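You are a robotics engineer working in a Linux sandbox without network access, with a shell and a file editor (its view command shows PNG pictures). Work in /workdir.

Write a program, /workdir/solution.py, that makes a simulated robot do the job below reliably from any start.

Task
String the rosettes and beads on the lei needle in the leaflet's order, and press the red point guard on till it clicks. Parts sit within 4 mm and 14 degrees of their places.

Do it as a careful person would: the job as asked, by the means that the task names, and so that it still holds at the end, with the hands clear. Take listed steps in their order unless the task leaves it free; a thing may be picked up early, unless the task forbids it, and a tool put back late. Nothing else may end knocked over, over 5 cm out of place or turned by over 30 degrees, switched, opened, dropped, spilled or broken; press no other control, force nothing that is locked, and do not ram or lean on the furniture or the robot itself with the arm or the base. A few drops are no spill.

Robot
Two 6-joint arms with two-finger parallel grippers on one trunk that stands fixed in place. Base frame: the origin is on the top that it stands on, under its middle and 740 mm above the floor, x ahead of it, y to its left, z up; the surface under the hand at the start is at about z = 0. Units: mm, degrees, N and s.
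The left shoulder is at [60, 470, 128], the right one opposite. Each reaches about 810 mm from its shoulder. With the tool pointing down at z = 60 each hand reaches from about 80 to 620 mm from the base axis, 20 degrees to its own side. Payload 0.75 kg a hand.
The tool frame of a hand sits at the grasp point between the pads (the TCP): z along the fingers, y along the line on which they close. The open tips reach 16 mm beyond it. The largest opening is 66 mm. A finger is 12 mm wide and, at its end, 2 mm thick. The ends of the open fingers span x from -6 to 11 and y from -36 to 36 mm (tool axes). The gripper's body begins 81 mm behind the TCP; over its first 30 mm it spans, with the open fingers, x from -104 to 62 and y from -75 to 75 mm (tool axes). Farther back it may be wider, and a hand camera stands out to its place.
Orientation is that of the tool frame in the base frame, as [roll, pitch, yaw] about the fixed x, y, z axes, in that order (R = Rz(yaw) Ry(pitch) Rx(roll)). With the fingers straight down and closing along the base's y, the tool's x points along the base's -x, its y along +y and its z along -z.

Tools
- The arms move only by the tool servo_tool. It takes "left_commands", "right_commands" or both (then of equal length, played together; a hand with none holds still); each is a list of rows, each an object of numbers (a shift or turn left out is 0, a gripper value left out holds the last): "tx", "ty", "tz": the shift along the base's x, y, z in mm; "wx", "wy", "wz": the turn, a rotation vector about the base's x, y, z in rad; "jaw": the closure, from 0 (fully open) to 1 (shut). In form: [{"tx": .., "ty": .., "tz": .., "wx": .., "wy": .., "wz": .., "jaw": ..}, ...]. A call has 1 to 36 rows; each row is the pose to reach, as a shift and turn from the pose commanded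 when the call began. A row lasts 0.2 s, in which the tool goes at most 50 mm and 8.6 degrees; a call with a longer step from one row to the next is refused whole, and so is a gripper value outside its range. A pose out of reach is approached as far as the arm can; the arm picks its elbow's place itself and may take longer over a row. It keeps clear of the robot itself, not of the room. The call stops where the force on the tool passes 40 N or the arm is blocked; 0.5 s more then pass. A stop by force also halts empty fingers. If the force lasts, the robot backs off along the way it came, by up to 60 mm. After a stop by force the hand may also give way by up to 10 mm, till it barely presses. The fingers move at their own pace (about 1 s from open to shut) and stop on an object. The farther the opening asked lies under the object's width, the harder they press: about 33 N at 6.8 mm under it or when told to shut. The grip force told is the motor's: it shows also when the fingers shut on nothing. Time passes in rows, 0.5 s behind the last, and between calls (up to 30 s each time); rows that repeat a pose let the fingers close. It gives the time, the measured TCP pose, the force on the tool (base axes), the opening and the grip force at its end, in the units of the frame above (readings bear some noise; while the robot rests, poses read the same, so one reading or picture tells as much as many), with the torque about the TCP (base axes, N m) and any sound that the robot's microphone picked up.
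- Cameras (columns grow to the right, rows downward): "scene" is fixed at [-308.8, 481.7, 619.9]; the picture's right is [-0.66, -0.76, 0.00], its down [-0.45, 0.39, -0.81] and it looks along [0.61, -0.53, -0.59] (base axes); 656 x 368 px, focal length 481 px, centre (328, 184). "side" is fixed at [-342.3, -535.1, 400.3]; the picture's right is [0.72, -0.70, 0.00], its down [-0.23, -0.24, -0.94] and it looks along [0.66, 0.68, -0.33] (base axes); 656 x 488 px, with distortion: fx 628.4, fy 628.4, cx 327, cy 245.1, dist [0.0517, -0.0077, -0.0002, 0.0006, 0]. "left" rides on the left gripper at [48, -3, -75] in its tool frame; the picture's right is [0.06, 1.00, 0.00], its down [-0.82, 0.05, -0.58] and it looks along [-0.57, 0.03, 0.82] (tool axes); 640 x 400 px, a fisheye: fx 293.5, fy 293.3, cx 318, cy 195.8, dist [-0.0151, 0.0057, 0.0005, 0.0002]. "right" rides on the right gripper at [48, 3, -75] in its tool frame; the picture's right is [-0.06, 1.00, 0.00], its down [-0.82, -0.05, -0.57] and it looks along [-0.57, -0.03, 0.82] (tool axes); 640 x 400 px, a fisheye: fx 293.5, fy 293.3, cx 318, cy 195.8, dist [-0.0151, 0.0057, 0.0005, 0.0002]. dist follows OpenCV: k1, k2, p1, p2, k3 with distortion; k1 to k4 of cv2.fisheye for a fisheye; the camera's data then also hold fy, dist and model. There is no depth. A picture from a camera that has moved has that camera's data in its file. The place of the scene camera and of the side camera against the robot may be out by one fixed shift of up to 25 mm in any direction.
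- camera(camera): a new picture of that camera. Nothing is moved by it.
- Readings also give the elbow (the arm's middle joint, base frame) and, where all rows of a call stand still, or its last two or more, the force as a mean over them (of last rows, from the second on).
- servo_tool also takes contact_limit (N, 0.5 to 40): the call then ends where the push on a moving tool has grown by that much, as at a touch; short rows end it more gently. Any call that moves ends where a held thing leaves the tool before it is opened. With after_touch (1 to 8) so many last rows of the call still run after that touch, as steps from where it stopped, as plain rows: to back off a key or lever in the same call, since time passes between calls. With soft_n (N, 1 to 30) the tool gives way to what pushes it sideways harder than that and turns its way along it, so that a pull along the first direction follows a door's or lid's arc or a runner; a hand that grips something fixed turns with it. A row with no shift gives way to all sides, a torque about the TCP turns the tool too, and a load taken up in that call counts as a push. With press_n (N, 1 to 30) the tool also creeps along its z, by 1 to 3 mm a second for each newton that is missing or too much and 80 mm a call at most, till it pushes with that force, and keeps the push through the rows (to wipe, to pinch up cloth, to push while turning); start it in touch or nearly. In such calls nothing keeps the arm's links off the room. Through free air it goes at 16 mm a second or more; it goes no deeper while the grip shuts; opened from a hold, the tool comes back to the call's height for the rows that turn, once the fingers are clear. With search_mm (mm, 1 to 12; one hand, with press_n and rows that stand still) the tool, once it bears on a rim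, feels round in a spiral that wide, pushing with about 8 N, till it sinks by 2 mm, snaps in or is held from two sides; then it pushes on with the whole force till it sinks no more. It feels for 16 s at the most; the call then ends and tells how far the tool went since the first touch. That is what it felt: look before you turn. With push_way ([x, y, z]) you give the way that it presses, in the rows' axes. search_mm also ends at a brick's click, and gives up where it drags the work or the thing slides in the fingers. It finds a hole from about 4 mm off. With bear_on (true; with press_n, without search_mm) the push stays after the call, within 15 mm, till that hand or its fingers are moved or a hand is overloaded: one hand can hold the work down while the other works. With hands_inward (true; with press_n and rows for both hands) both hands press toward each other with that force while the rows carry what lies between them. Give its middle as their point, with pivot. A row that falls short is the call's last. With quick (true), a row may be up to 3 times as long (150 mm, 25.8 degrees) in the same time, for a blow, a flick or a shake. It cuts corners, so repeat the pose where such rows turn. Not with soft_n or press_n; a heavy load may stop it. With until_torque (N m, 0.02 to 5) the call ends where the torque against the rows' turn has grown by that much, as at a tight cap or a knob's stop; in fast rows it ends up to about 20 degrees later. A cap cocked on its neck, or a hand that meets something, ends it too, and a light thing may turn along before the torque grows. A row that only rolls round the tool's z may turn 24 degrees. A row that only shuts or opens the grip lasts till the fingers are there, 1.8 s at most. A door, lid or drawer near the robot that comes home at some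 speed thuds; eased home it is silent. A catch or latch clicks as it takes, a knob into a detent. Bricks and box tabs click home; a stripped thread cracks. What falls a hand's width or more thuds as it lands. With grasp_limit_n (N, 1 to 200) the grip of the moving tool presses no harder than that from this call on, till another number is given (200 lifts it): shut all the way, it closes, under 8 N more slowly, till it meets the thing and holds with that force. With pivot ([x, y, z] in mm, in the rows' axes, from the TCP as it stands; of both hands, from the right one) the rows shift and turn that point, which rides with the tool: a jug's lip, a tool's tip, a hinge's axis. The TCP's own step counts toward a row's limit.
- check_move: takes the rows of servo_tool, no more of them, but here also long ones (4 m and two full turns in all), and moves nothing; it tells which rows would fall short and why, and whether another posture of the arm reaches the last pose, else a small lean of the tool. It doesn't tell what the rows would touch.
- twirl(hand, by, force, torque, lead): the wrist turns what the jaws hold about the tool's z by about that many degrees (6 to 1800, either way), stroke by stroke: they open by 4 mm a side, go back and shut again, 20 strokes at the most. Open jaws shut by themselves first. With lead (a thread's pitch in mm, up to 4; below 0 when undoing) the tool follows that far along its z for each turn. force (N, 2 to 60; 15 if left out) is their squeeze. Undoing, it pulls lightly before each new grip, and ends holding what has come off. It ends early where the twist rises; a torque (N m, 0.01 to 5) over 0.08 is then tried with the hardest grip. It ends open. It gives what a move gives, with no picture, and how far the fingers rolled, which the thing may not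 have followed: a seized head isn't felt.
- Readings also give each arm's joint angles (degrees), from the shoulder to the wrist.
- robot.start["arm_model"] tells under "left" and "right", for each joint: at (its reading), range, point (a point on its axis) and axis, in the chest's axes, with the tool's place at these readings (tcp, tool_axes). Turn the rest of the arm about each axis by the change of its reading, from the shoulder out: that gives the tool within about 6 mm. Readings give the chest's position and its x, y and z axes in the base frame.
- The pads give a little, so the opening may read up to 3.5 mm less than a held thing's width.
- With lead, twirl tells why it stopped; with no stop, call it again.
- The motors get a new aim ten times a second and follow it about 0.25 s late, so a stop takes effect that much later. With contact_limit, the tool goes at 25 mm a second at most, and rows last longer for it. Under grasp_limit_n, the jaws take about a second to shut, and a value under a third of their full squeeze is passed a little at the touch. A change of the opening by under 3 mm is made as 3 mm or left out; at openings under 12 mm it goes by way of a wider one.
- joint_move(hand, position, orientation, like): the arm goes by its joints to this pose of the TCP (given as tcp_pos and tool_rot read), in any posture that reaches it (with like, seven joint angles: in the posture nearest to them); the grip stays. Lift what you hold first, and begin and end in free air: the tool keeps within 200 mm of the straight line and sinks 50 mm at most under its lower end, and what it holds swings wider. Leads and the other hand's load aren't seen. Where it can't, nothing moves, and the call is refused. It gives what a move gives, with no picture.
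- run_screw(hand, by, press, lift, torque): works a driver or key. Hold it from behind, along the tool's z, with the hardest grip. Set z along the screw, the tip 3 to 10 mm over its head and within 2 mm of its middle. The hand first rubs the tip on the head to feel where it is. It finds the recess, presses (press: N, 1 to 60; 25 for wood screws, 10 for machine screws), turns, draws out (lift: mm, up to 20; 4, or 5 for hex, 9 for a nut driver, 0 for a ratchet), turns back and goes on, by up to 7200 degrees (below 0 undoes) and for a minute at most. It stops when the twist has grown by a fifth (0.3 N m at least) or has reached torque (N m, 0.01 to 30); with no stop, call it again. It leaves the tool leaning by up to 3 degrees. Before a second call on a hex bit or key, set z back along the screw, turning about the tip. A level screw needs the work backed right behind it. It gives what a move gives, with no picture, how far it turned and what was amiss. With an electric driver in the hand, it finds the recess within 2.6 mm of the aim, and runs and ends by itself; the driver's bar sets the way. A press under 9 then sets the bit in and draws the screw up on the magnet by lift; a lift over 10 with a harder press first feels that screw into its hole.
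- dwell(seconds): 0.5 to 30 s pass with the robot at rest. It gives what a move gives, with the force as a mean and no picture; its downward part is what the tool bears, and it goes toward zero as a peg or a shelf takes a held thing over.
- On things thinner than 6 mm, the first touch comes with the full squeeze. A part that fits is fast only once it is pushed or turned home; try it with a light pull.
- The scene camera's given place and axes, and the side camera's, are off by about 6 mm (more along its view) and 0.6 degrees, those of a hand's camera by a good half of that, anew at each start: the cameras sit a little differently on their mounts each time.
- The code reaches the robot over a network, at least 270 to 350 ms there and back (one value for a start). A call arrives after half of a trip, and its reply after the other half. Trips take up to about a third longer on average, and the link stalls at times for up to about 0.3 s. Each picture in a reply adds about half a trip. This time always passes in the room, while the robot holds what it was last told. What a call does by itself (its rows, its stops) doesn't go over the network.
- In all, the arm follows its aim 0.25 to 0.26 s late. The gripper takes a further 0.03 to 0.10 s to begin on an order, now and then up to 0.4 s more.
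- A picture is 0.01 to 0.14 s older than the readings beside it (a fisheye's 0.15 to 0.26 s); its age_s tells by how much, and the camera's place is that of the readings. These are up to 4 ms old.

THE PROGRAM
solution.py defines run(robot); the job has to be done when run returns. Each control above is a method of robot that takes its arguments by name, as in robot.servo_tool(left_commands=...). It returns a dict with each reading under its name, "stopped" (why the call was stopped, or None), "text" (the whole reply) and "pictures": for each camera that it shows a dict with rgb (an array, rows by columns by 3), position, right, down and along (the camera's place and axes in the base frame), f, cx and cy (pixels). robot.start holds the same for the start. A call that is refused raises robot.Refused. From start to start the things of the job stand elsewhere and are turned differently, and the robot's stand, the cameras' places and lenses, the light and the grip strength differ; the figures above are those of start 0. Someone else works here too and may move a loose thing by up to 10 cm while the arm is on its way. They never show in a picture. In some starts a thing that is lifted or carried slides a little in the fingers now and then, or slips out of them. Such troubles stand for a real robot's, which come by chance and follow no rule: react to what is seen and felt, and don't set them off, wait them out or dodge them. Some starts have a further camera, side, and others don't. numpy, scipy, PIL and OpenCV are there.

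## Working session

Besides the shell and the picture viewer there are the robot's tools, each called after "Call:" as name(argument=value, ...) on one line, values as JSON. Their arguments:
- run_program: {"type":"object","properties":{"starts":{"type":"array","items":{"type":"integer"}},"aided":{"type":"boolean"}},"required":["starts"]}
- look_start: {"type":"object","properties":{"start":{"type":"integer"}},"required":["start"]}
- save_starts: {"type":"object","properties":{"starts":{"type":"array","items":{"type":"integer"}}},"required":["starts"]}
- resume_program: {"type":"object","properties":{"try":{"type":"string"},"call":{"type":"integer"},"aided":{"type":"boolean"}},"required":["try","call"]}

Start 0 reads:
time_s: 0.0
left_tcp_pos: [301.5, 185.2, 282.4]
left_tool_rot: [179.1, -0.8, 179.8]
left_force: [0.5, -0.1, -0.6]
left_wrist_torque: [0.0, -0.07, -0.03]
left_grip_width: 66.0
left_gripper_force: 0.1
left_joint angles: [49.7, 4.6, 0.0, 73.9, 0.1, 102.7, 49.5]
left_elbow: [114.1, 405.7, 422.0]
right_tcp_pos: [327.5, -131.8, 222.2]
right_tool_rot: [-178.9, -0.8, -179.8]
right_force: [0.2, 0.0, -0.3]
right_wrist_torque: [0.03, -0.02, 0.0]
right_grip_width: 66.0
right_gripper_force: 0.1
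right_joint angles: [51.7, 15.3, 0.0, 70.8, 0.0, 95.3, 51.4]
right_elbow: [145.0, -363.0, 402.1]
chest position: [-0.3, 0.0, 128.0]
chest axes: [[1.0, 0.0, 0.0], [0.0, 1.0, 0.0], [0.0, 0.0, 1.0]]
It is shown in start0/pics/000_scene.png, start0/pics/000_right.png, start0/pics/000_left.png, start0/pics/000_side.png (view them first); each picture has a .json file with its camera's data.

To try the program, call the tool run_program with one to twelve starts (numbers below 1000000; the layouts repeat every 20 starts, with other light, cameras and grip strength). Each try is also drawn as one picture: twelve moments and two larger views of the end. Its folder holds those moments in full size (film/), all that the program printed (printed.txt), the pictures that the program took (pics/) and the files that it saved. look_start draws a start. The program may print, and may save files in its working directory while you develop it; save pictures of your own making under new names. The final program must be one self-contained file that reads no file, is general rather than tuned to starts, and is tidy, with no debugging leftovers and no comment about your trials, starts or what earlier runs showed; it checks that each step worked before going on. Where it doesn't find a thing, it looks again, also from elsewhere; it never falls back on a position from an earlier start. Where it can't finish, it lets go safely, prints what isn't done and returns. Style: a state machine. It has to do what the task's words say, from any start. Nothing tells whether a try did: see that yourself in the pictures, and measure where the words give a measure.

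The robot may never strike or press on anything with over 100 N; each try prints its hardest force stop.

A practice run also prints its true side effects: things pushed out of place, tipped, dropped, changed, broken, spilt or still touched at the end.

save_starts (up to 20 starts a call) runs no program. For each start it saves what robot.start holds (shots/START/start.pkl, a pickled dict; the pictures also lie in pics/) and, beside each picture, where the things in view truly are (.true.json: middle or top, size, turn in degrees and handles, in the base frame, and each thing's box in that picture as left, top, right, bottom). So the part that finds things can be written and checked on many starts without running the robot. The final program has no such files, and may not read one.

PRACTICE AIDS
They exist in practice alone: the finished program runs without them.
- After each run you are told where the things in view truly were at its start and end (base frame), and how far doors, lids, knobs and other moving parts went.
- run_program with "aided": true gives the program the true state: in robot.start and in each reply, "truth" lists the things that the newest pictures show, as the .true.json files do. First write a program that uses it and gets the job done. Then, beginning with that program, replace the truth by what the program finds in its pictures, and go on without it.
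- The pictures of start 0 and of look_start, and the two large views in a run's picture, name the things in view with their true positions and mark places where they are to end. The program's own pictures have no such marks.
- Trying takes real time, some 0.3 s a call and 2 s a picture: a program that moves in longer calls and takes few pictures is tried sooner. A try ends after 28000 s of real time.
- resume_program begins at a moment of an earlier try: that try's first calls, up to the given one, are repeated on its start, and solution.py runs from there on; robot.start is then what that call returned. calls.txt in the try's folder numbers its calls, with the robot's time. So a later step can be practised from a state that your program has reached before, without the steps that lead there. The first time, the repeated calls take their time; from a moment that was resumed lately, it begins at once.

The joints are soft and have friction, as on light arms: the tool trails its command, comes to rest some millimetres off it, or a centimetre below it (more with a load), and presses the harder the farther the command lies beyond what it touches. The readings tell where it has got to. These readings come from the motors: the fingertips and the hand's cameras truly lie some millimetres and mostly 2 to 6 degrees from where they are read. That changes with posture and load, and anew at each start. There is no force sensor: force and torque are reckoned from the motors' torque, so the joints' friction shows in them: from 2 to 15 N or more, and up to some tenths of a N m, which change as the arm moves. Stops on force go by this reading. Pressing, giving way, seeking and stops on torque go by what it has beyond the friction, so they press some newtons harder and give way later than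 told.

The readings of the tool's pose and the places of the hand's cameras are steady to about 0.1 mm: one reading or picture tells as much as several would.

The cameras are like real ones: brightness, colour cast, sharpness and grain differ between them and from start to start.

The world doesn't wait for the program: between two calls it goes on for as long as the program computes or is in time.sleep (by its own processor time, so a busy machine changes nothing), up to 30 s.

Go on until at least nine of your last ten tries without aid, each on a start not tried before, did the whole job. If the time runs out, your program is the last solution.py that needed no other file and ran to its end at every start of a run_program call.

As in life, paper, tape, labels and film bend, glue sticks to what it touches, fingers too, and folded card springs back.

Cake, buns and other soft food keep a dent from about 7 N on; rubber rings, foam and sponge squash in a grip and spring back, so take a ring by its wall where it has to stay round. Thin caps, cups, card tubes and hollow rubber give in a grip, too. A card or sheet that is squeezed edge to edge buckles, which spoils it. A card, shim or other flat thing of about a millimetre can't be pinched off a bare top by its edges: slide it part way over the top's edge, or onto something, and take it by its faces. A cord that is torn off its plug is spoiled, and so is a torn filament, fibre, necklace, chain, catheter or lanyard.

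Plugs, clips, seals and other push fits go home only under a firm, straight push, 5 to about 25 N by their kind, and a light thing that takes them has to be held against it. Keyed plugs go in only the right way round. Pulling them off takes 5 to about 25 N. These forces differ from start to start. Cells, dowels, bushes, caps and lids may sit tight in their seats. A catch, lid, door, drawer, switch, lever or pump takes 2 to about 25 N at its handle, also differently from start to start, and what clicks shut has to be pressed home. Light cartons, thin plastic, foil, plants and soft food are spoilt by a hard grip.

```bash
cd /workdir; ls -laR . | head -50; cat start0/pics/*.json; nproc; free -g; python3 -c "import cv2, numpy, scipy; print(cv2.__version__, numpy.__version__, scipy.__version__)"
```

```text
.:
total 16
drwxr-xr-x  4 agent agent 4096 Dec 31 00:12 .
drwxr-xr-x 22 root  root  4096 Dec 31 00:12 ..
drwxr-xr-x  2 agent agent 4096 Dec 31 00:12 pics
drwxr-xr-x  3 agent agent 4096 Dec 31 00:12 start0

./pics:
total 8
drwxr-xr-x 2 agent agent 4096 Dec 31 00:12 .
drwxr-xr-x 4 agent agent 4096 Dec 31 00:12 ..

./start0:
total 12
drwxr-xr-x 3 agent agent 4096 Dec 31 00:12 .
drwxr-xr-x 4 agent agent 4096 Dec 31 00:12 ..
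drwxr-xr-x 2 agent agent 4096 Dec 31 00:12 pics

./start0/pics:
total 1524
drwxr-xr-x 2 agent agent   4096 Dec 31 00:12 .
drwxr-xr-x 3 agent agent   4096 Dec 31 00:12 ..
-rw-r--r-- 1 agent agent    271 Jan  1  1970 000_left.json
-rw-r--r-- 1 agent agent 400518 Jan  1  1970 000_left.png
-rw-r--r-- 1 agent agent    274 Jan  1  1970 000_right.json
-rw-r--r-- 1 agent agent 317724 Jan  1  1970 000_right.png
-rw-r--r-- 1 agent agent    197 Jan  1  1970 000_scene.json
-rw-r--r-- 1 agent agent 379052 Jan  1  1970 000_scene.png
-rw-r--r-- 1 agent agent    275 Jan  1  1970 000_side.json
-rw-r--r-- 1 agent agent 430298 Jan  1  1970 000_side.png
{"position": [255.5, 181.9, 357.8], "right": [-0.0564, 0.9983, 0.0159], "down": [0.8251, 0.0377, 0.5637], "along": [0.5621, 0.0449, -0.8258], "f": 293.5, "cx": 318.0, "cy": 195.8, "fy": 293.3, "dist": [-0.0151, 0.0057, 0.0005, 0.0002], "model": "fisheye", "age_s": 0.181}{"position": [280.0, -127.2, 296.5], "right": [0.0567, 0.9982, -0.0201], "down": [0.8252, -0.0356, 0.5638], "along": [0.5619, -0.0486, -0.8257], "f": 293.5, "cx": 318.0, "cy": 195.8, "fy": 293.3, "dist": [-0.0151, 0.0057, 0.0005, 0.0002], "model": "fisheye", "age_s": 0.214}{"position": [-308.8, 481.7, 619.9], "right": [-0.6551, -0.7555, 0.0], "down": [-0.4479, 0.3884, -0.8053], "along": [0.6084, -0.5276, -0.5928], "f": 481.0, "cx": 328.0, "cy": 184.0, "age_s": 0.076}{"position": [-342.3, -535.1, 400.3], "right": [0.7185, -0.6955, 0.0], "down": [-0.2313, -0.2389, -0.9431], "along": [0.656, 0.6776, -0.3326], "f": 628.4, "cx": 327.0, "cy": 245.1, "fy": 628.4, "dist": [0.0517, -0.0077, -0.0002, 0.0006, 0], "model": "radial", "age_s": 0.067}2
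               total        used        free      shared  buff/cache   available
Mem:               3           0           3           0           0           3
Swap:              0           0           0
4.12.0 2.3.5 1.16.1
```

View /workdir/start0/pics/000_scene.png

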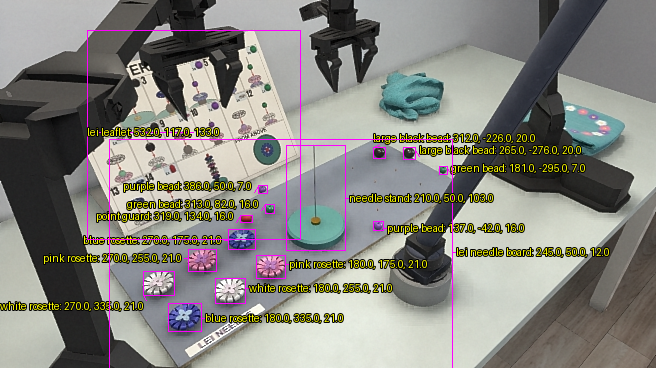

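View /workdir/start0/pics/000_right.png

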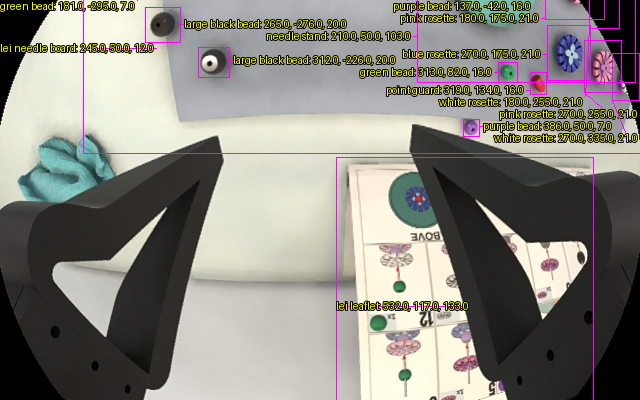

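View /workdir/start0/pics/000_left.png

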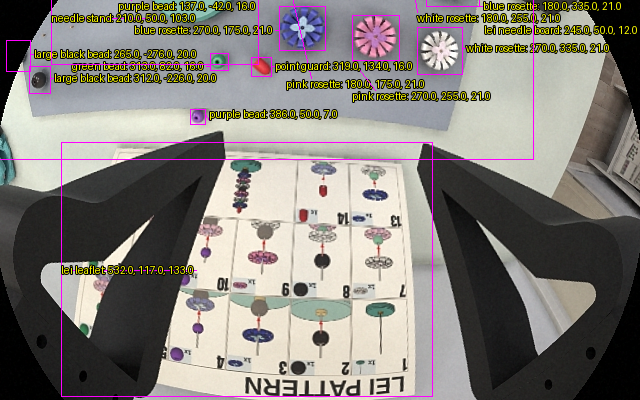

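View /workdir/start0/pics/000_side.png

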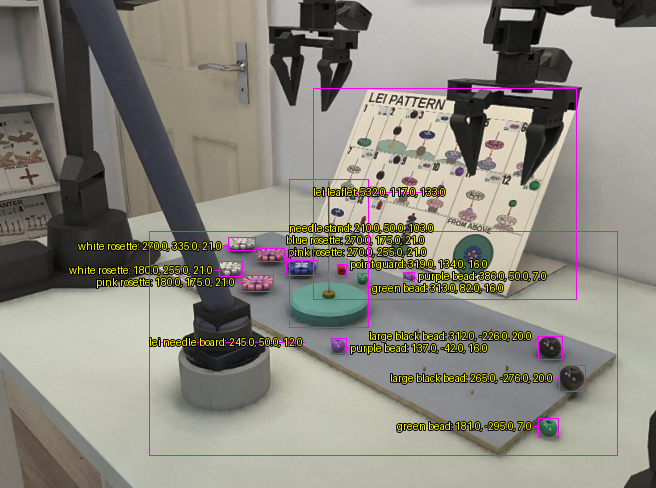

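Call:
save_starts(starts=[0,1,2,3,4,5,6,7,8,9,10,11,12,13,14,15,16,17,18,19])

```text
shots/0: start.pkl, pics/000_scene.true.json, pics/000_right.true.json, pics/000_left.true.json, pics/000_side.true.json
shots/1: start.pkl, pics/000_scene.true.json, pics/000_right.true.json, pics/000_left.true.json, pics/000_side.true.json
shots/2: start.pkl, pics/000_scene.true.json, pics/000_right.true.json, pics/000_left.true.json, pics/000_side.true.json
shots/3: start.pkl, pics/000_scene.true.json, pics/000_right.true.json, pics/000_left.true.json, pics/000_side.true.json
shots/4: start.pkl, pics/000_scene.true.json, pics/000_right.true.json, pics/000_left.true.json, pics/000_side.true.json
shots/5: start.pkl, pics/000_scene.true.json, pics/000_right.true.json, pics/000_left.true.json, pics/000_side.true.json
shots/6: start.pkl, pics/000_scene.true.json, pics/000_right.true.json, pics/000_left.true.json, pics/000_side.true.json
shots/7: start.pkl, pics/000_scene.true.json, pics/000_right.true.json, pics/000_left.true.json, pics/000_side.true.json
shots/8: start.pkl, pics/000_scene.true.json, pics/000_right.true.json, pics/000_left.true.json, pics/000_side.true.json
shots/9: start.pkl, pics/000_scene.true.json, pics/000_right.true.json, pics/000_left.true.json, pics/000_side.true.json
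shots/10: start.pkl, pics/000_scene.true.json, pics/000_right.true.json, pics/000_left.true.json, pics/000_side.true.json
shots/11: start.pkl, pics/000_scene.true.json, pics/000_right.true.json, pics/000_left.true.json, pics/000_side.true.json
shots/12: start.pkl, pics/000_scene.true.json, pics/000_right.true.json, pics/000_left.true.json, pics/000_side.true.json
shots/13: start.pkl, pics/000_scene.true.json, pics/000_right.true.json, pics/000_left.true.json, pics/000_side.true.json
shots/14: start.pkl, pics/000_scene.true.json, pics/000_right.true.json, pics/000_left.true.json, pics/000_side.true.json
shots/15: start.pkl, pics/000_scene.true.json, pics/000_right.true.json, pics/000_left.true.json, pics/000_side.true.json
shots/16: start.pkl, pics/000_scene.true.json, pics/000_right.true.json, pics/000_left.true.json, pics/000_side.true.json
shots/17: start.pkl, pics/000_scene.true.json, pics/000_right.true.json, pics/000_left.true.json, pics/000_side.true.json
shots/18: start.pkl, pics/000_scene.true.json, pics/000_right.true.json, pics/000_left.true.json, pics/000_side.true.json
shots/19: start.pkl, pics/000_scene.true.json, pics/000_right.true.json, pics/000_left.true.json, pics/000_side.true.json
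```

```bash
cd /workdir; ls shots/0 shots/0/pics; cat shots/0/pics/000_scene.true.json; echo; python3 -c "
import pickle
d=pickle.load(open('shots/0/start.pkl','rb'))
for k,v in d.items():
    if k=='pictures':
        for c,p in v.items(): print(c,{a:(b if a!='rgb' else b.shape) for a,b in p.items()})
    else: print(k,':',v)
"
```

```text
shots/0:
pics
start.pkl

shots/0/pics:
000_left.json
000_left.png
000_left.true.json
000_right.json
000_right.png
000_right.true.json
000_scene.json
000_scene.png
000_scene.true.json
000_side.json
000_side.png
000_side.true.json
{"time_s": 0.0, "things": [{"name": "large black bead", "centre": [265.0, -276.0, 20.0], "size": [27.0, 27.0, 22.0], "yaw": 78.0, "tilt": 0, "foot_top_z": [9.0, 31.0], "box": [403, 147, 415, 159]}, {"name": "blue rosette", "centre": [180.0, 335.0, 21.0], "size": [48.0, 48.0, 8.0], "yaw": -90.0, "tilt": 0, "foot_top_z": [17.0, 25.0], "box": [168, 303, 201, 331]}, {"name": "purple bead", "centre": [137.0, -42.0, 16.0], "size": [18.0, 18.0, 14.0], "yaw": 47.0, "tilt": 0, "foot_top_z": [9.0, 23.0], "box": [373, 221, 383, 230]}, {"name": "pink rosette", "centre": [180.0, 175.0, 21.0], "size": [48.0, 48.0, 8.0], "yaw": -90.0, "tilt": 0, "foot_top_z": [17.0, 25.0], "box": [256, 255, 285, 278]}, {"name": "green bead", "centre": [181.0, -295.0, 7.0], "size": [18.0, 18.0, 14.0], "yaw": 61.0, "tilt": 0, "foot_top_z": [0.0, 14.0], "box": [439, 166, 447, 174]}, {"name": "white rosette", "centre": [180.0, 255.0, 21.0], "size": [48.0, 48.0, 8.0], "yaw": -90.0, "tilt": 0, "foot_top_z": [17.0, 25.0], "box": [215, 278, 245, 303]}, {"name": "large black bead", "centre": [312.0, -226.0, 20.0], "size": [27.0, 27.0, 22.0], "yaw": -68.0, "tilt": 0, "foot_top_z": [9.0, 31.0], "box": [373, 147, 385, 158]}, {"name": "pink rosette", "centre":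 [270.0, 255.0, 21.0], "size": [48.0, 48.0, 8.0], "yaw": -90.0, "tilt": 0, "foot_top_z": [17.0, 25.0], "box": [188, 249, 216, 271]}, {"name": "purple bead", "centre": [386.0, 50.0, 7.0], "size": [18.0, 18.0, 14.0], "yaw": 171.0, "tilt": 0, "foot_top_z": [0.0, 14.0], "box": [258, 185, 267, 193]}, {"name": "white rosette", "centre": [270.0, 335.0, 21.0], "size": [48.0, 48.0, 8.0], "yaw": -90.0, "tilt": 0, "foot_top_z": [17.0, 25.0], "box": [142, 271, 174, 295]}, {"name": "green bead", "centre": [313.0, 82.0, 16.0], "size": [18.0, 18.0, 14.0], "yaw": -11.0, "tilt": 0, "foot_top_z": [9.0, 23.0], "box": [265, 204, 274, 213]}, {"name": "blue rosette", "centre": [270.0, 175.0, 21.0], "size": [48.0, 48.0, 8.0], "yaw": -90.0, "tilt": 0, "foot_top_z": [17.0, 25.0], "box": [228, 229, 255, 249]}, {"name": "point guard", "centre": [319.0, 134.0, 16.0], "size": [14.0, 14.0, 21.0], "yaw": 54.0, "tilt": 90, "foot_top_z": [9.0, 23.0], "box": [240, 215, 252, 222]}, {"name": "lei needle board", "centre": [245.0, 50.0, 12.0], "size": [660.0, 260.0, 23.0], "yaw": -90.0, "tilt": 0, "foot_top_z": [0.0, 23.0], "box": [109, 139, 452, 368]}, {"name": "needle stand", "centre": [210.0, 50.0, 103.0], "size": [110.0, 110.0, 188.0], "yaw": -90.0, "tilt": 0, "foot_top_z": [9.0, 197.0], "box": [286, 145, 345, 250]}, {"name": "lei leaflet", "centre": [532.0, 117.0, 133.0], "size": [420.0, 193.0, 265.0], "yaw": -90.0, "tilt": 0, "foot_top_z": [0.0, 265.0], "box": [87, 30, 300, 239]}]}
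stopped : None
text : time_s: 0.0
left_tcp_pos: [301.5, 185.2, 282.4]
left_tool_rot: [179.1, -0.8, 179.8]
left_force: [0.5, -0.1, -0.6]
left_wrist_torque: [0.0, -0.07, -0.03]
left_grip_width: 66.0
left_gripper_force: 0.1
left_joint angles: [49.7, 4.6, 0.0, 73.9, 0.1, 102.7, 49.5]
left_elbow: [114.1, 405.7, 422.0]
right_tcp_pos: [327.5, -131.8, 222.2]
right_tool_rot: [-178.9, -0.8, -179.8]
right_force: [0.2, 0.0, -0.3]
right_wrist_torque: [0.03, -0.02, 0.0]
right_grip_width: 66.0
right_gripper_force: 0.1
right_joint angles: [51.7, 15.3, 0.0, 70.8, 0.0, 95.3, 51.4]
right_elbow: [145.0, -363.0, 402.1]
chest position: [-0.3, 0.0, 128.0]
chest axes: [[1.0, 0.0, 0.0], [0.0, 1.0, 0.0], [0.0, 0.0, 1.0]]
time_s : 0.0
left_tcp_pos : [301.5, 185.2, 282.4]
left_tool_rot : [179.1, -0.8, 179.8]
left_force : [0.5, -0.1, -0.6]
left_wrist_torque : [0.0, -0.07, -0.03]
left_grip_width : 66.0
left_gripper_force : 0.1
left_joint angles : [49.7, 4.6, 0.0, 73.9, 0.1, 102.7, 49.5]
left_elbow : [114.1, 405.7, 422.0]
right_tcp_pos : [327.5, -131.8, 222.2]
right_tool_rot : [-178.9, -0.8, -179.8]
right_force : [0.2, 0.0, -0.3]
right_wrist_torque : [0.03, -0.02, 0.0]
right_grip_width : 66.0
right_gripper_force : 0.1
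right_joint angles : [51.7, 15.3, 0.0, 70.8, 0.0, 95.3, 51.4]
right_elbow : [145.0, -363.0, 402.1]
chest position : [-0.3, 0.0, 128.0]
chest axes : [[1.0, 0.0, 0.0], [0.0, 1.0, 0.0], [0.0, 0.0, 1.0]]
scene {'position': array([-308.8,  481.7,  619.9]), 'right': array([-0.6551, -0.7555,  0.    ]), 'down': array([-0.4479,  0.3884, -0.8053]), 'along': array([ 0.6084, -0.5276, -0.5928]), 'f': 481.0, 'cx': 328.0, 'cy': 184.0, 'age_s': 0.076, 'rgb': (368, 656, 3)}
right {'position': array([ 280. , -127.2,  296.5]), 'right': array([ 0.0567,  0.9982, -0.0201]), 'down': array([ 0.8252, -0.0356,  0.5638]), 'along': array([ 0.5619, -0.0486, -0.8257]), 'f': 293.5, 'cx': 318.0, 'cy': 195.8, 'fy': 293.3, 'dist': array([-0.0151,  0.0057,  0.0005,  0.0002]), 'model': 'fisheye', 'age_s': 0.214, 'rgb': (400, 640, 3)}
left {'position': array([255.5, 181.9, 357.8]), 'right': array([-0.0564,  0.9983,  0.0159]), 'down': array([0.8251, 0.0377, 0.5637]), 'along': array([ 0.5621,  0.0449, -0.8258]), 'f': 293.5, 'cx': 318.0, 'cy': 195.8, 'fy': 293.3, 'dist': array([-0.0151,  0.0057,  0.0005,  0.0002]), 'model': 'fisheye', 'age_s': 0.181, 'rgb': (400, 640, 3)}
side {'position': array([-342.3, -535.1,  400.3]), 'right': array([ 0.7185, -0.6955,  0.    ]), 'down': array([-0.2313, -0.2389, -0.9431]), 'along': array([ 0.656 ,  0.6776, -0.3326]), 'f': 628.4, 'cx': 327.0, 'cy': 245.1, 'fy': 628.4, 'dist': array([ 0.0517, -0.0077, -0.0002,  0.0006,  0.    ]), 'model': 'radial', 'age_s': 0.067, 'rgb': (488, 656, 3)}
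arm_model : {'left': {'at': [49.66, 4.61, 0.0, 73.89, 0.08, 102.7, 49.46], 'range': [[-175.0, 175.0], [-104.0, 70.0], [0.0, 0.0], [2.0, 178.0], [-175.0, 175.0], [-105.0, 126.0], [-175.0, 175.0]], 'point': [[60.0, 470.0, -48.0], [60.0, 470.0, 0.0], [60.0, 470.0, 0.0], [114.0, 406.4, 294.3], [240.9, 257.0, 334.1], [304.3, 182.3, 354.1], [302.8, 183.9, 249.3]], 'axis': [[0.0, 0.0, -1.0], [0.7622, 0.6473, 0.0], [0.0, 0.0, 0.0], [0.7622, 0.6473, 0.0], [-0.6343, 0.7469, -0.1993], [0.7624, 0.6471, -0.0013], [0.0146, -0.0152, 0.9998]], 'slides': [False, False, False, False, False, False, False], 'tcp': [301.5, 185.3, 154.4], 'tool_axes': [[-0.9999, 0.003, 0.0139], [0.0032, 0.9999, 0.0152], [-0.0138, 0.0152, -0.9998]]}, 'right': {'at': [51.66, 15.34, 0.0, 70.78, -0.01, 95.28, 51.42], 'range': [[-175.0, 175.0], [-104.0, 70.0], [0.0, 0.0], [2.0, 178.0], [-175.0, 175.0], [-105.0, 126.0], [-175.0, 175.0]], 'point': [[60.0, -470.0, -48.0], [60.0, -470.0, 0.0], [60.0, -470.0, 0.0], [144.9, -362.7, 273.6], [268.6, -206.2, 287.1], [330.5, -127.9, 293.9], [329.0, -130.0, 189.2]], 'axis': [[0.0, 0.0, 1.0], [-0.7843, 0.6203, 0.0], [0.0, 0.0, 0.0], [-0.7843, 0.6203, 0.0], [0.6189, 0.7825, 0.0676], [-0.7843, 0.6204, -0.0003], [-0.015, -0.0193, -0.9997]], 'slides': [False, False, False, False, False, False, False], 'tcp': [327.6, -131.8, 94.2], 'tool_axes': [[-0.9999, -0.0032, 0.0142], [-0.0035, 0.9998, -0.0193], [-0.0142, -0.0193, -0.9997]]}}
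```

```bash
cd /workdir; mkdir -p tools view; cat > tools/summ.py <<'E'
import json,glob,pickle,sys
for s in range(20):
    d=pickle.load(open(f'shots/{s}/start.pkl','rb'))
    th={}
    for f in glob.glob(f'shots/{s}/pics/*.true.json'):
        for t in json.load(open(f))['things']:
            th[(t['name'],tuple(t['centre']))]=t
    print('== start',s,d['left_tcp_pos'],d['right_tcp_pos'],d['chest position'], d['arm_model']['left']['point'][1], list(d['pictures']), {c:p['rgb'].shape[:2] for c,p in d['pictures'].items()}, d['pictures']['scene']['position'])
    for k in sorted(th):
        t=th[k]; print('   ',t['name'],t['centre'],t['size'],t['yaw'],t['tilt'],t['foot_top_z'])
E
python3 tools/summ.py | head -150
```

```text
== start 0 [301.5, 185.2, 282.4] [327.5, -131.8, 222.2] [-0.3, 0.0, 128.0] [60.0, 470.0, 0.0] ['scene', 'right', 'left', 'side'] {'scene': (368, 656), 'right': (400, 640), 'left': (400, 640), 'side': (488, 656)} [-308.8  481.7  619.9]
    blue rosette [180.0, 335.0, 21.0] [48.0, 48.0, 8.0] -90.0 0 [17.0, 25.0]
    blue rosette [270.0, 175.0, 21.0] [48.0, 48.0, 8.0] -90.0 0 [17.0, 25.0]
    green bead [181.0, -295.0, 7.0] [18.0, 18.0, 14.0] 61.0 0 [0.0, 14.0]
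    green bead [313.0, 82.0, 16.0] [18.0, 18.0, 14.0] -11.0 0 [9.0, 23.0]
    large black bead [265.0, -276.0, 20.0] [27.0, 27.0, 22.0] 78.0 0 [9.0, 31.0]
    large black bead [312.0, -226.0, 20.0] [27.0, 27.0, 22.0] -68.0 0 [9.0, 31.0]
    lei leaflet [532.0, 117.0, 133.0] [420.0, 193.0, 265.0] -90.0 0 [0.0, 265.0]
    lei needle board [245.0, 50.0, 12.0] [660.0, 260.0, 23.0] -90.0 0 [0.0, 23.0]
    needle stand [210.0, 50.0, 103.0] [110.0, 110.0, 188.0] -90.0 0 [9.0, 197.0]
    pink rosette [180.0, 175.0, 21.0] [48.0, 48.0, 8.0] -90.0 0 [17.0, 25.0]
    pink rosette [270.0, 255.0, 21.0] [48.0, 48.0, 8.0] -90.0 0 [17.0, 25.0]
    point guard [319.0, 134.0, 16.0] [14.0, 14.0, 21.0] 54.0 90 [9.0, 23.0]
    purple bead [137.0, -42.0, 16.0] [18.0, 18.0, 14.0] 47.0 0 [9.0, 23.0]
    purple bead [386.0, 50.0, 7.0] [18.0, 18.0, 14.0] 171.0 0 [0.0, 14.0]
    white rosette [180.0, 255.0, 21.0] [48.0, 48.0, 8.0] -90.0 0 [17.0, 25.0]
    white rosette [270.0, 335.0, 21.0] [48.0, 48.0, 8.0] -90.0 0 [17.0, 25.0]
== start 1 [396.0, 471.0, 277.2] [341.7, -316.1, 284.3] [-0.0, -0.1, 128.1] [60.0, 470.0, 0.0] ['scene', 'right', 'left', 'side'] {'scene': (368, 656), 'right': (400, 640), 'left': (400, 640), 'side': (488, 656)} [-144.6  490.2  890.7]
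    blue rosette [230.0, 185.0, 21.0] [48.0, 48.0, 8.0] -90.0 0 [17.0, 25.0]
    blue rosette [320.0, 25.0, 21.0] [48.0, 48.0, 8.0] -90.0 0 [17.0, 25.0]
    green bead [204.0, -455.0, 7.0] [18.0, 18.0, 14.0] -148.0 0 [0.0, 14.0]
    green bead [339.0, -261.0, 16.0] [18.0, 18.0, 14.0] -116.0 0 [9.0, 23.0]
    large black bead [260.0, -324.0, 20.0] [27.0, 27.0, 22.0] 178.0 0 [9.0, 31.0]
    large black bead [282.0, -401.0, 20.0] [27.0, 27.0, 22.0] 93.0 0 [9.0, 31.0]
    lei leaflet [557.0, -145.0, 133.0] [420.0, 193.0, 265.0] -93.0 0 [0.0, 265.0]
    lei needle board [295.0, -100.0, 12.0] [660.0, 260.0, 23.0] -90.0 0 [0.0, 23.0]
    needle stand [260.0, -100.0, 103.0] [110.0, 110.0, 188.0] -90.0 0 [9.0, 197.0]
    pink rosette [230.0, 25.0, 21.0] [48.0, 48.0, 8.0] -90.0 0 [17.0, 25.0]
    pink rosette [320.0, 105.0, 21.0] [48.0, 48.0, 8.0] -90.0 0 [17.0, 25.0]
    point guard [343.0, -98.0, 16.0] [14.0, 14.0, 21.0] 85.0 90 [9.0, 23.0]
    purple bead [327.0, -453.0, 7.0] [18.0, 18.0, 14.0] 57.0 0 [0.0, 14.0]
    purple bead [394.0, -68.0, 16.0] [18.0, 18.0, 14.0] 31.0 0 [9.0, 23.0]
    white rosette [230.0, 105.0, 21.0] [48.0, 48.0, 8.0] -90.0 0 [17.0, 25.0]
    white rosette [320.0, 185.0, 21.0] [48.0, 48.0, 8.0] -90.0 0 [17.0, 25.0]
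== start 2 [326.5, 135.5, 244.4] [318.9, -150.9, 265.4] [0.0, 0.0, 128.0] [60.0, 470.0, 0.0] ['scene', 'right', 'left', 'side'] {'scene': (368, 656), 'right': (400, 640), 'left': (400, 640), 'side': (488, 656)} [-210.9 -444.9  799.7]
    blue rosette [180.0, 285.0, 21.0] [48.0, 48.0, 8.0] -90.0 0 [17.0, 25.0]
    blue rosette [270.0, 125.0, 21.0] [48.0, 48.0, 8.0] -90.0 0 [17.0, 25.0]
    green bead [138.0, -265.0, 16.0] [18.0, 18.0, 14.0] 48.0 0 [9.0, 23.0]
    green bead [372.0, -94.0, 16.0] [18.0, 18.0, 14.0] -106.0 0 [9.0, 23.0]
    large black bead [125.0, -100.0, 20.0] [27.0, 27.0, 22.0] 176.0 0 [9.0, 31.0]
    large black bead [303.0, -313.0, 20.0] [27.0, 27.0, 22.0] 49.0 0 [9.0, 31.0]
    lei leaflet [512.0, 97.0, 133.0] [420.0, 193.0, 265.0] -94.0 0 [0.0, 265.0]
    lei needle board [245.0, 0.0, 12.0] [660.0, 260.0, 23.0] -90.0 0 [0.0, 23.0]
    needle stand [210.0, 0.0, 103.0] [110.0, 110.0, 188.0] -90.0 0 [9.0, 197.0]
    pink rosette [180.0, 125.0, 21.0] [48.0, 48.0, 8.0] -90.0 0 [17.0, 25.0]
    pink rosette [270.0, 205.0, 21.0] [48.0, 48.0, 8.0] -90.0 0 [17.0, 25.0]
    point guard [338.0, -46.0, 16.0] [14.0, 14.0, 21.0] 77.0 90 [9.0, 23.0]
    purple bead [119.0, -171.0, 16.0] [18.0, 18.0, 14.0] -128.0 0 [9.0, 23.0]
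    purple bead [287.0, -148.0, 16.0] [18.0, 18.0, 14.0] 96.0 0 [9.0, 23.0]
    white rosette [180.0, 205.0, 21.0] [48.0, 48.0, 8.0] -90.0 0 [17.0, 25.0]
    white rosette [270.0, 285.0, 21.0] [48.0, 48.0, 8.0] -90.0 0 [17.0, 25.0]
== start 3 [362.5, 207.6, 223.3] [337.7, -101.7, 221.9] [-0.1, -0.0, 128.1] [60.0, 470.0, 0.0] ['scene', 'right', 'left', 'side'] {'scene': (368, 656), 'right': (400, 640), 'left': (400, 640), 'side': (488, 656)} [-143.9  534.8  761.5]
    blue rosette [180.0, 335.0, 21.0] [48.0, 48.0, 8.0] -90.0 0 [17.0, 25.0]
    blue rosette [270.0, 175.0, 21.0] [48.0, 48.0, 8.0] -90.0 0 [17.0, 25.0]
    green bead [116.0, -227.0, 16.0] [18.0, 18.0, 14.0] -31.0 0 [9.0, 23.0]
    green bead [389.0, 49.0, 7.0] [18.0, 18.0, 14.0] 14.0 0 [0.0, 14.0]
    large black bead [196.0, -35.0, 20.0] [27.0, 27.0, 22.0] -171.0 0 [9.0, 31.0]
    large black bead [349.0, -244.0, 20.0] [27.0, 27.0, 22.0] 166.0 0 [9.0, 31.0]
    lei leaflet [519.0, 52.0, 133.0] [420.0, 193.0, 265.0] -90.0 0 [0.0, 265.0]
    lei needle board [245.0, 50.0, 12.0] [660.0, 260.0, 23.0] -90.0 0 [0.0, 23.0]
    needle stand [210.0, 50.0, 103.0] [110.0, 110.0, 188.0] -90.0 0 [9.0, 197.0]
    pink rosette [180.0, 175.0, 21.0] [48.0, 48.0, 8.0] -90.0 0 [17.0, 25.0]
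    pink rosette [270.0, 255.0, 21.0] [48.0, 48.0, 8.0] -90.0 0 [17.0, 25.0]
    point guard [274.0, -108.0, 16.0] [14.0, 14.0, 21.0] 125.0 90 [9.0, 23.0]
    purple bead [290.0, -43.0, 16.0] [18.0, 18.0, 14.0] -67.0 0 [9.0, 23.0]
    purple bead [291.0, -185.0, 16.0] [18.0, 18.0, 14.0] -131.0 0 [9.0, 23.0]
    white rosette [180.0, 255.0, 21.0] [48.0, 48.0, 8.0] -90.0 0 [17.0, 25.0]
    white rosette [270.0, 335.0, 21.0] [48.0, 48.0, 8.0] -90.0 0 [17.0, 25.0]
== start 4 [347.9, 55.3, 221.4] [366.3, -199.5, 223.1] [0.0, -0.1, 128.1] [60.0, 470.0, 0.0] ['scene', 'right', 'left', 'side'] {'scene': (368, 656), 'right': (400, 640), 'left': (400, 640), 'side': (488, 656)} [-241.6 -564.7  647.5]
    blue rosette [180.0, 235.0, 21.0] [48.0, 48.0, 8.0] -90.0 0 [17.0, 25.0]
    blue rosette [270.0, 75.0, 21.0] [48.0, 48.0, 8.0] -90.0 0 [17.0, 25.0]
    green bead [102.0, -334.0, 7.0] [18.0, 18.0, 14.0] 91.0 0 [0.0, 14.0]
    green bead [326.0, -39.0, 16.0] [18.0, 18.0, 14.0] 101.0 0 [9.0, 23.0]
    large black bead [72.0, -231.0, 11.0] [27.0, 27.0, 22.0] 55.0 180 [0.0, 22.0]
    large black bead [117.0, -117.0, 20.0] [27.0, 27.0, 22.0] 29.0 0 [9.0, 31.0]
    lei leaflet [498.0, -85.0, 133.0] [420.0, 193.0, 265.0] -91.0 0 [0.0, 265.0]
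    lei needle board [245.0, -50.0, 12.0] [660.0, 260.0, 23.0] -90.0 0 [0.0, 23.0]
    needle stand [210.0, -50.0, 103.0] [110.0, 110.0, 188.0] -90.0 0 [9.0, 197.0]
    pink rosette [180.0, 75.0, 21.0] [48.0, 48.0, 8.0] -90.0 0 [17.0, 25.0]
    pink rosette [270.0, 155.0, 21.0] [48.0, 48.0, 8.0] -90.0 0 [17.0, 25.0]
    point guard [311.0, -97.0, 16.0] [14.0, 14.0, 21.0] 152.0 90 [9.0, 23.0]
    purple bead [296.0, -290.0, 16.0] [18.0, 18.0, 14.0] 99.0 0 [9.0, 23.0]
    purple bead [356.0, -267.0, 16.0] [18.0, 18.0, 14.0] 179.0 0 [9.0, 23.0]
    white rosette [180.0, 155.0, 21.0] [48.0, 48.0, 8.0] -90.0 0 [17.0, 25.0]
    white rosette [270.0, 235.0, 21.0] [48.0, 48.0, 8.0] -90.0 0 [17.0, 25.0]
== start 5 [335.7, 108.7, 221.7] [349.8, -227.8, 223.3] [0.0, -0.2, 128.0] [60.0, 470.0, 0.0] ['scene', 'right', 'left', 'side'] {'scene': (368, 656), 'right': (400, 640), 'left': (400, 640), 'side': (488, 656)} [-157.8 -425.9  790. ]
    blue rosette [180.0, 285.0, 21.0] [48.0, 48.0, 8.0] -90.0 0 [17.0, 25.0]
    blue rosette [270.0, 125.0, 21.0] [48.0, 48.0, 8.0] -90.0 0 [17.0, 25.0]
    green bead [154.0, -317.0, 16.0] [18.0, 18.0, 14.0] -97.0 0 [9.0, 23.0]
    green bead [345.0, 48.0, 16.0] [18.0, 18.0, 14.0] -77.0 0 [9.0, 23.0]
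    large black bead [284.0, -320.0, 20.0] [27.0, 27.0, 22.0] -108.0 0 [9.0, 31.0]
    large black bead [334.0, -273.0, 20.0] [27.0, 27.0, 22.0] 25.0 0 [9.0, 31.0]
    lei leaflet [508.0, -83.0, 133.0] [420.0, 193.0, 265.0] -93.0 0 [0.0, 265.0]
    lei needle board [245.0, 0.0, 12.0] [660.0, 260.0, 23.0] -90.0 0 [0.0, 23.0]
    needle stand [210.0, 0.0, 103.0] [110.0, 110.0, 188.0] -90.0 0 [9.0, 197.0]
    pink rosette [180.0, 125.0, 21.0] [48.0, 48.0, 8.0] -90.0 0 [17.0, 25.0]
    pink rosette [270.0, 205.0, 21.0] [48.0, 48.0, 8.0] -90.0 0 [17.0, 25.0]
    point guard [291.0, 38.0, 16.0] [14.0, 14.0, 21.0] 32.0 90 [9.0, 23.0]
    purple bead [84.0, 131.0, 7.0] [18.0, 18.0, 14.0] 125.0 180 [0.0, 14.0]
    purple bead [368.0, -163.0, 16.0] [18.0, 18.0, 14.0] -47.0 0 [9.0, 23.0]
    white rosette [180.0, 205.0, 21.0] [48.0, 48.0, 8.0] -90.0 0 [17.0, 25.0]
    white rosette [270.0, 285.0, 21.0] [48.0, 48.0, 8.0] -90.0 0 [17.0, 25.0]
== start 6 [360.1, 211.9, 223.1] [324.5, -138.9, 222.7] [-0.0, -0.1, 128.1] [60.0, 470.0, 0.0] ['scene', 'right', 'left', 'side'] {'scene': (368, 656), 'right': (400, 640), 'left': (400, 640), 'side': (488, 656)} [-214.7 -353.5  755.2]
    blue rosette [180.0, 335.0, 21.0] [48.0, 48.0, 8.0] -90.0 0 [17.0, 25.0]
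    blue rosette [270.0, 175.0, 21.0] [48.0, 48.0, 8.0] -90.0 0 [17.0, 25.0]
    green bead [76.0, -238.0, 7.0] [18.0, 18.0, 14.0] -2.0 0 [0.0, 14.0]
    green bead [366.0, -55.0, 16.0] [18.0, 18.0, 14.0] 81.0 0 [9.0, 23.0]
    large black bead [232.0, -144.0, 20.0] [27.0, 27.0, 22.0] 170.0 0 [9.0, 31.0]
    large black bead [283.0, -262.0, 20.0] [27.0, 27.0, 22.0] -97.0 0 [9.0, 31.0]
    lei leaflet [524.0, 101.0, 133.0] [420.0, 193.0, 265.0] -89.0 0 [0.0, 265.0]
    lei needle board [245.0, 50.0, 12.0] [660.0, 260.0, 23.0] -90.0 0 [0.0, 23.0]
    needle stand [210.0, 50.0, 103.0] [110.0, 110.0, 188.0] -90.0 0 [9.0, 197.0]
    pink rosette [180.0, 175.0, 21.0] [48.0, 48.0, 8.0] -90.0 0 [17.0, 25.0]
    pink rosette [270.0, 255.0, 21.0] [48.0, 48.0, 8.0] -90.0 0 [17.0, 25.0]
    point guard [242.0, -99.0, 16.0] [14.0, 14.0, 21.0] 107.0 90 [9.0, 23.0]
    purple bead [136.0, -76.0, 16.0] [18.0, 18.0, 14.0] -66.0 0 [9.0, 23.0]
    purple bead [363.0, 107.0, 16.0] [18.0, 18.0, 14.0] 43.0 0 [9.0, 23.0]
    white rosette [180.0, 255.0, 21.0] [48.0, 48.0, 8.0] -90.0 0 [17.0, 25.0]
    white rosette [270.0, 335.0, 21.0] [48.0, 48.0, 8.0] -90.0 0 [17.0, 25.0]
== start 7 [347.7, 60.1, 221.5] [414.0, -309.8, 223.4] [-0.2, 0.1, 128.1] [60.0, 470.0, 0.0] ['scene', 'right', 'left', 'side'] {'scene': (368, 656), 'right': (400, 640), 'left': (400, 640), 'side': (488, 656)} [-331.3 -487.3  652.8]
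    blue rosette [230.0, 235.0, 21.0] [48.0, 48.0, 8.0] -90.0 0 [17.0, 25.0]
    blue rosette [320.0, 75.0, 21.0] [48.0, 48.0, 8.0] -90.0 0 [17.0, 25.0]
    green bead [149.0, -369.0, 9.0] [18.0, 18.0, 14.0] -163.0 132 [-4.0, 21.0]
    green bead [373.0, 38.0, 16.0] [18.0, 18.0, 14.0] 145.0 0 [9.0, 23.0]
    large black bead [110.0, -59.0, 11.0] [27.0, 27.0, 22.0] 124.0 180 [0.0, 22.0]
    large black bead [124.0, -216.0, 11.0] [27.0, 27.0, 22.0] 55.0 180 [0.0, 22.0]
    lei leaflet [556.0, 25.0, 133.0] [420.0, 193.0, 265.0] -95.0 0 [0.0, 265.0]
    lei needle board [295.0, -50.0, 12.0] [660.0, 260.0, 23.0] -90.0 0 [0.0, 23.0]
    needle stand [260.0, -50.0, 103.0] [110.0, 110.0, 188.0] -90.0 0 [9.0, 197.0]
    pink rosette [230.0, 75.0, 21.0] [48.0, 48.0, 8.0] -90.0 0 [17.0, 25.0]
    pink rosette [320.0, 155.0, 21.0] [48.0, 48.0, 8.0] -90.0 0 [17.0, 25.0]
    point guard [334.0, -214.0, 16.0] [14.0, 14.0, 21.0] 140.0 90 [8.0, 24.0]
    purple bead [180.0, 111.0, 16.0] [18.0, 18.0, 14.0] -137.0 0 [9.0, 23.0]
    purple bead [379.0, -160.0, 16.0] [18.0, 18.0, 14.0] 103.0 0 [9.0, 23.0]
    white rosette [230.0, 155.0, 21.0] [48.0, 48.0, 8.0] -90.0 0 [17.0, 25.0]
    white rosette [320.0, 235.0, 21.0] [48.0, 48.0, 8.0] -90.0 0 [17.0, 25.0]
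== start 8 [339.5, 95.3, 222.0] [355.3, -219.1, 223.3] [0.1, -0.1, 127.9] [60.0, 470.0, 0.0] ['scene', 'right', 'left', 'side'] {'scene': (368, 656), 'right': (400, 640), 'left': (400, 640), 'side': (488, 656)} [ -55.2 -424.6  820.2]
    blue rosette [230.0, 235.0, 21.0] [48.0, 48.0, 8.0] -90.0 0 [17.0, 25.0]
    blue rosette [320.0, 75.0, 21.0] [48.0, 48.0, 8.0] -90.0 0 [17.0, 25.0]
    green bead [265.0, -295.0, 16.0] [18.0, 18.0, 14.0] -77.0 0 [9.0, 23.0]
    green bead [378.0, 23.0, 16.0] [18.0, 18.0, 14.0] 128.0 0 [9.0, 23.0]
    large black bead [146.0, -159.0, 11.0] [27.0, 27.0, 22.0] -13.0 0 [0.0, 22.0]
    large black bead [204.0, -164.0, 20.0] [27.0, 27.0, 22.0] -95.0 0 [9.0, 31.0]
    lei leaflet [573.0, 6.0, 133.0] [420.0, 193.0, 265.0] -90.0 0 [0.0, 265.0]
    lei needle board [295.0, -50.0, 12.0] [660.0, 260.0, 23.0] -90.0 0 [0.0, 23.0]
    needle stand [260.0, -50.0, 103.0] [110.0, 110.0, 188.0] -90.0 0 [9.0, 197.0]
    pink rosette [230.0, 75.0, 21.0] [48.0, 48.0, 8.0] -90.0 0 [17.0, 25.0]
    pink rosette [320.0, 155.0, 21.0] [48.0, 48.0, 8.0] -90.0 0 [17.0, 25.0]
    point guard [328.0, -250.0, 16.0] [14.0, 14.0, 21.0] -88.0 90 [9.0, 23.0]
    purple bead [154.0, -65.0, 9.0] [18.0, 18.0, 14.0] 91.0 82 [-3.0, 20.0]Traceback (most recent call last):
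  File "/workdir/tools/summ.py", line 10, in <module>
    t=th[k]; print('   ',t['name'],t['centre'],t['size'],t['yaw'],t['tilt'],t['foot_top_z'])
             ~~~~~^^^^^^^^^^^^^^^^^^^^^^^^^^^^^^^^^^^^^^^^^^^^^^^^^^^^^^^^^^^^^^^^^^^^^^^^^^
BrokenPipeError: [Errno 32] Broken pipe
```

```bash
cd /workdir; python3 -c "
import pickle,cv2,numpy as np
for cam in ['scene','side','left','right']:
  for part in range(2):
    ims=[]
    for s in range(part*10,part*10+10):
        d=pickle.load(open(f'shots/{s}/start.pkl','rb'))
        im=d['pictures'][cam]['rgb'][:,:,::-1].copy()
        im=cv2.resize(im,(640,400))
        cv2.putText(im,str(s),(10,30),0,1,(0,0,255),2)
        ims.append(im)
    ims+= [ims[0]*0]*2
    cv2.imwrite(f'view/{cam}{part}.png',np.vstack([np.hstack(ims[i*3:i*3+3]) for i in range(4)]))
"
```

```text
(no output)
```

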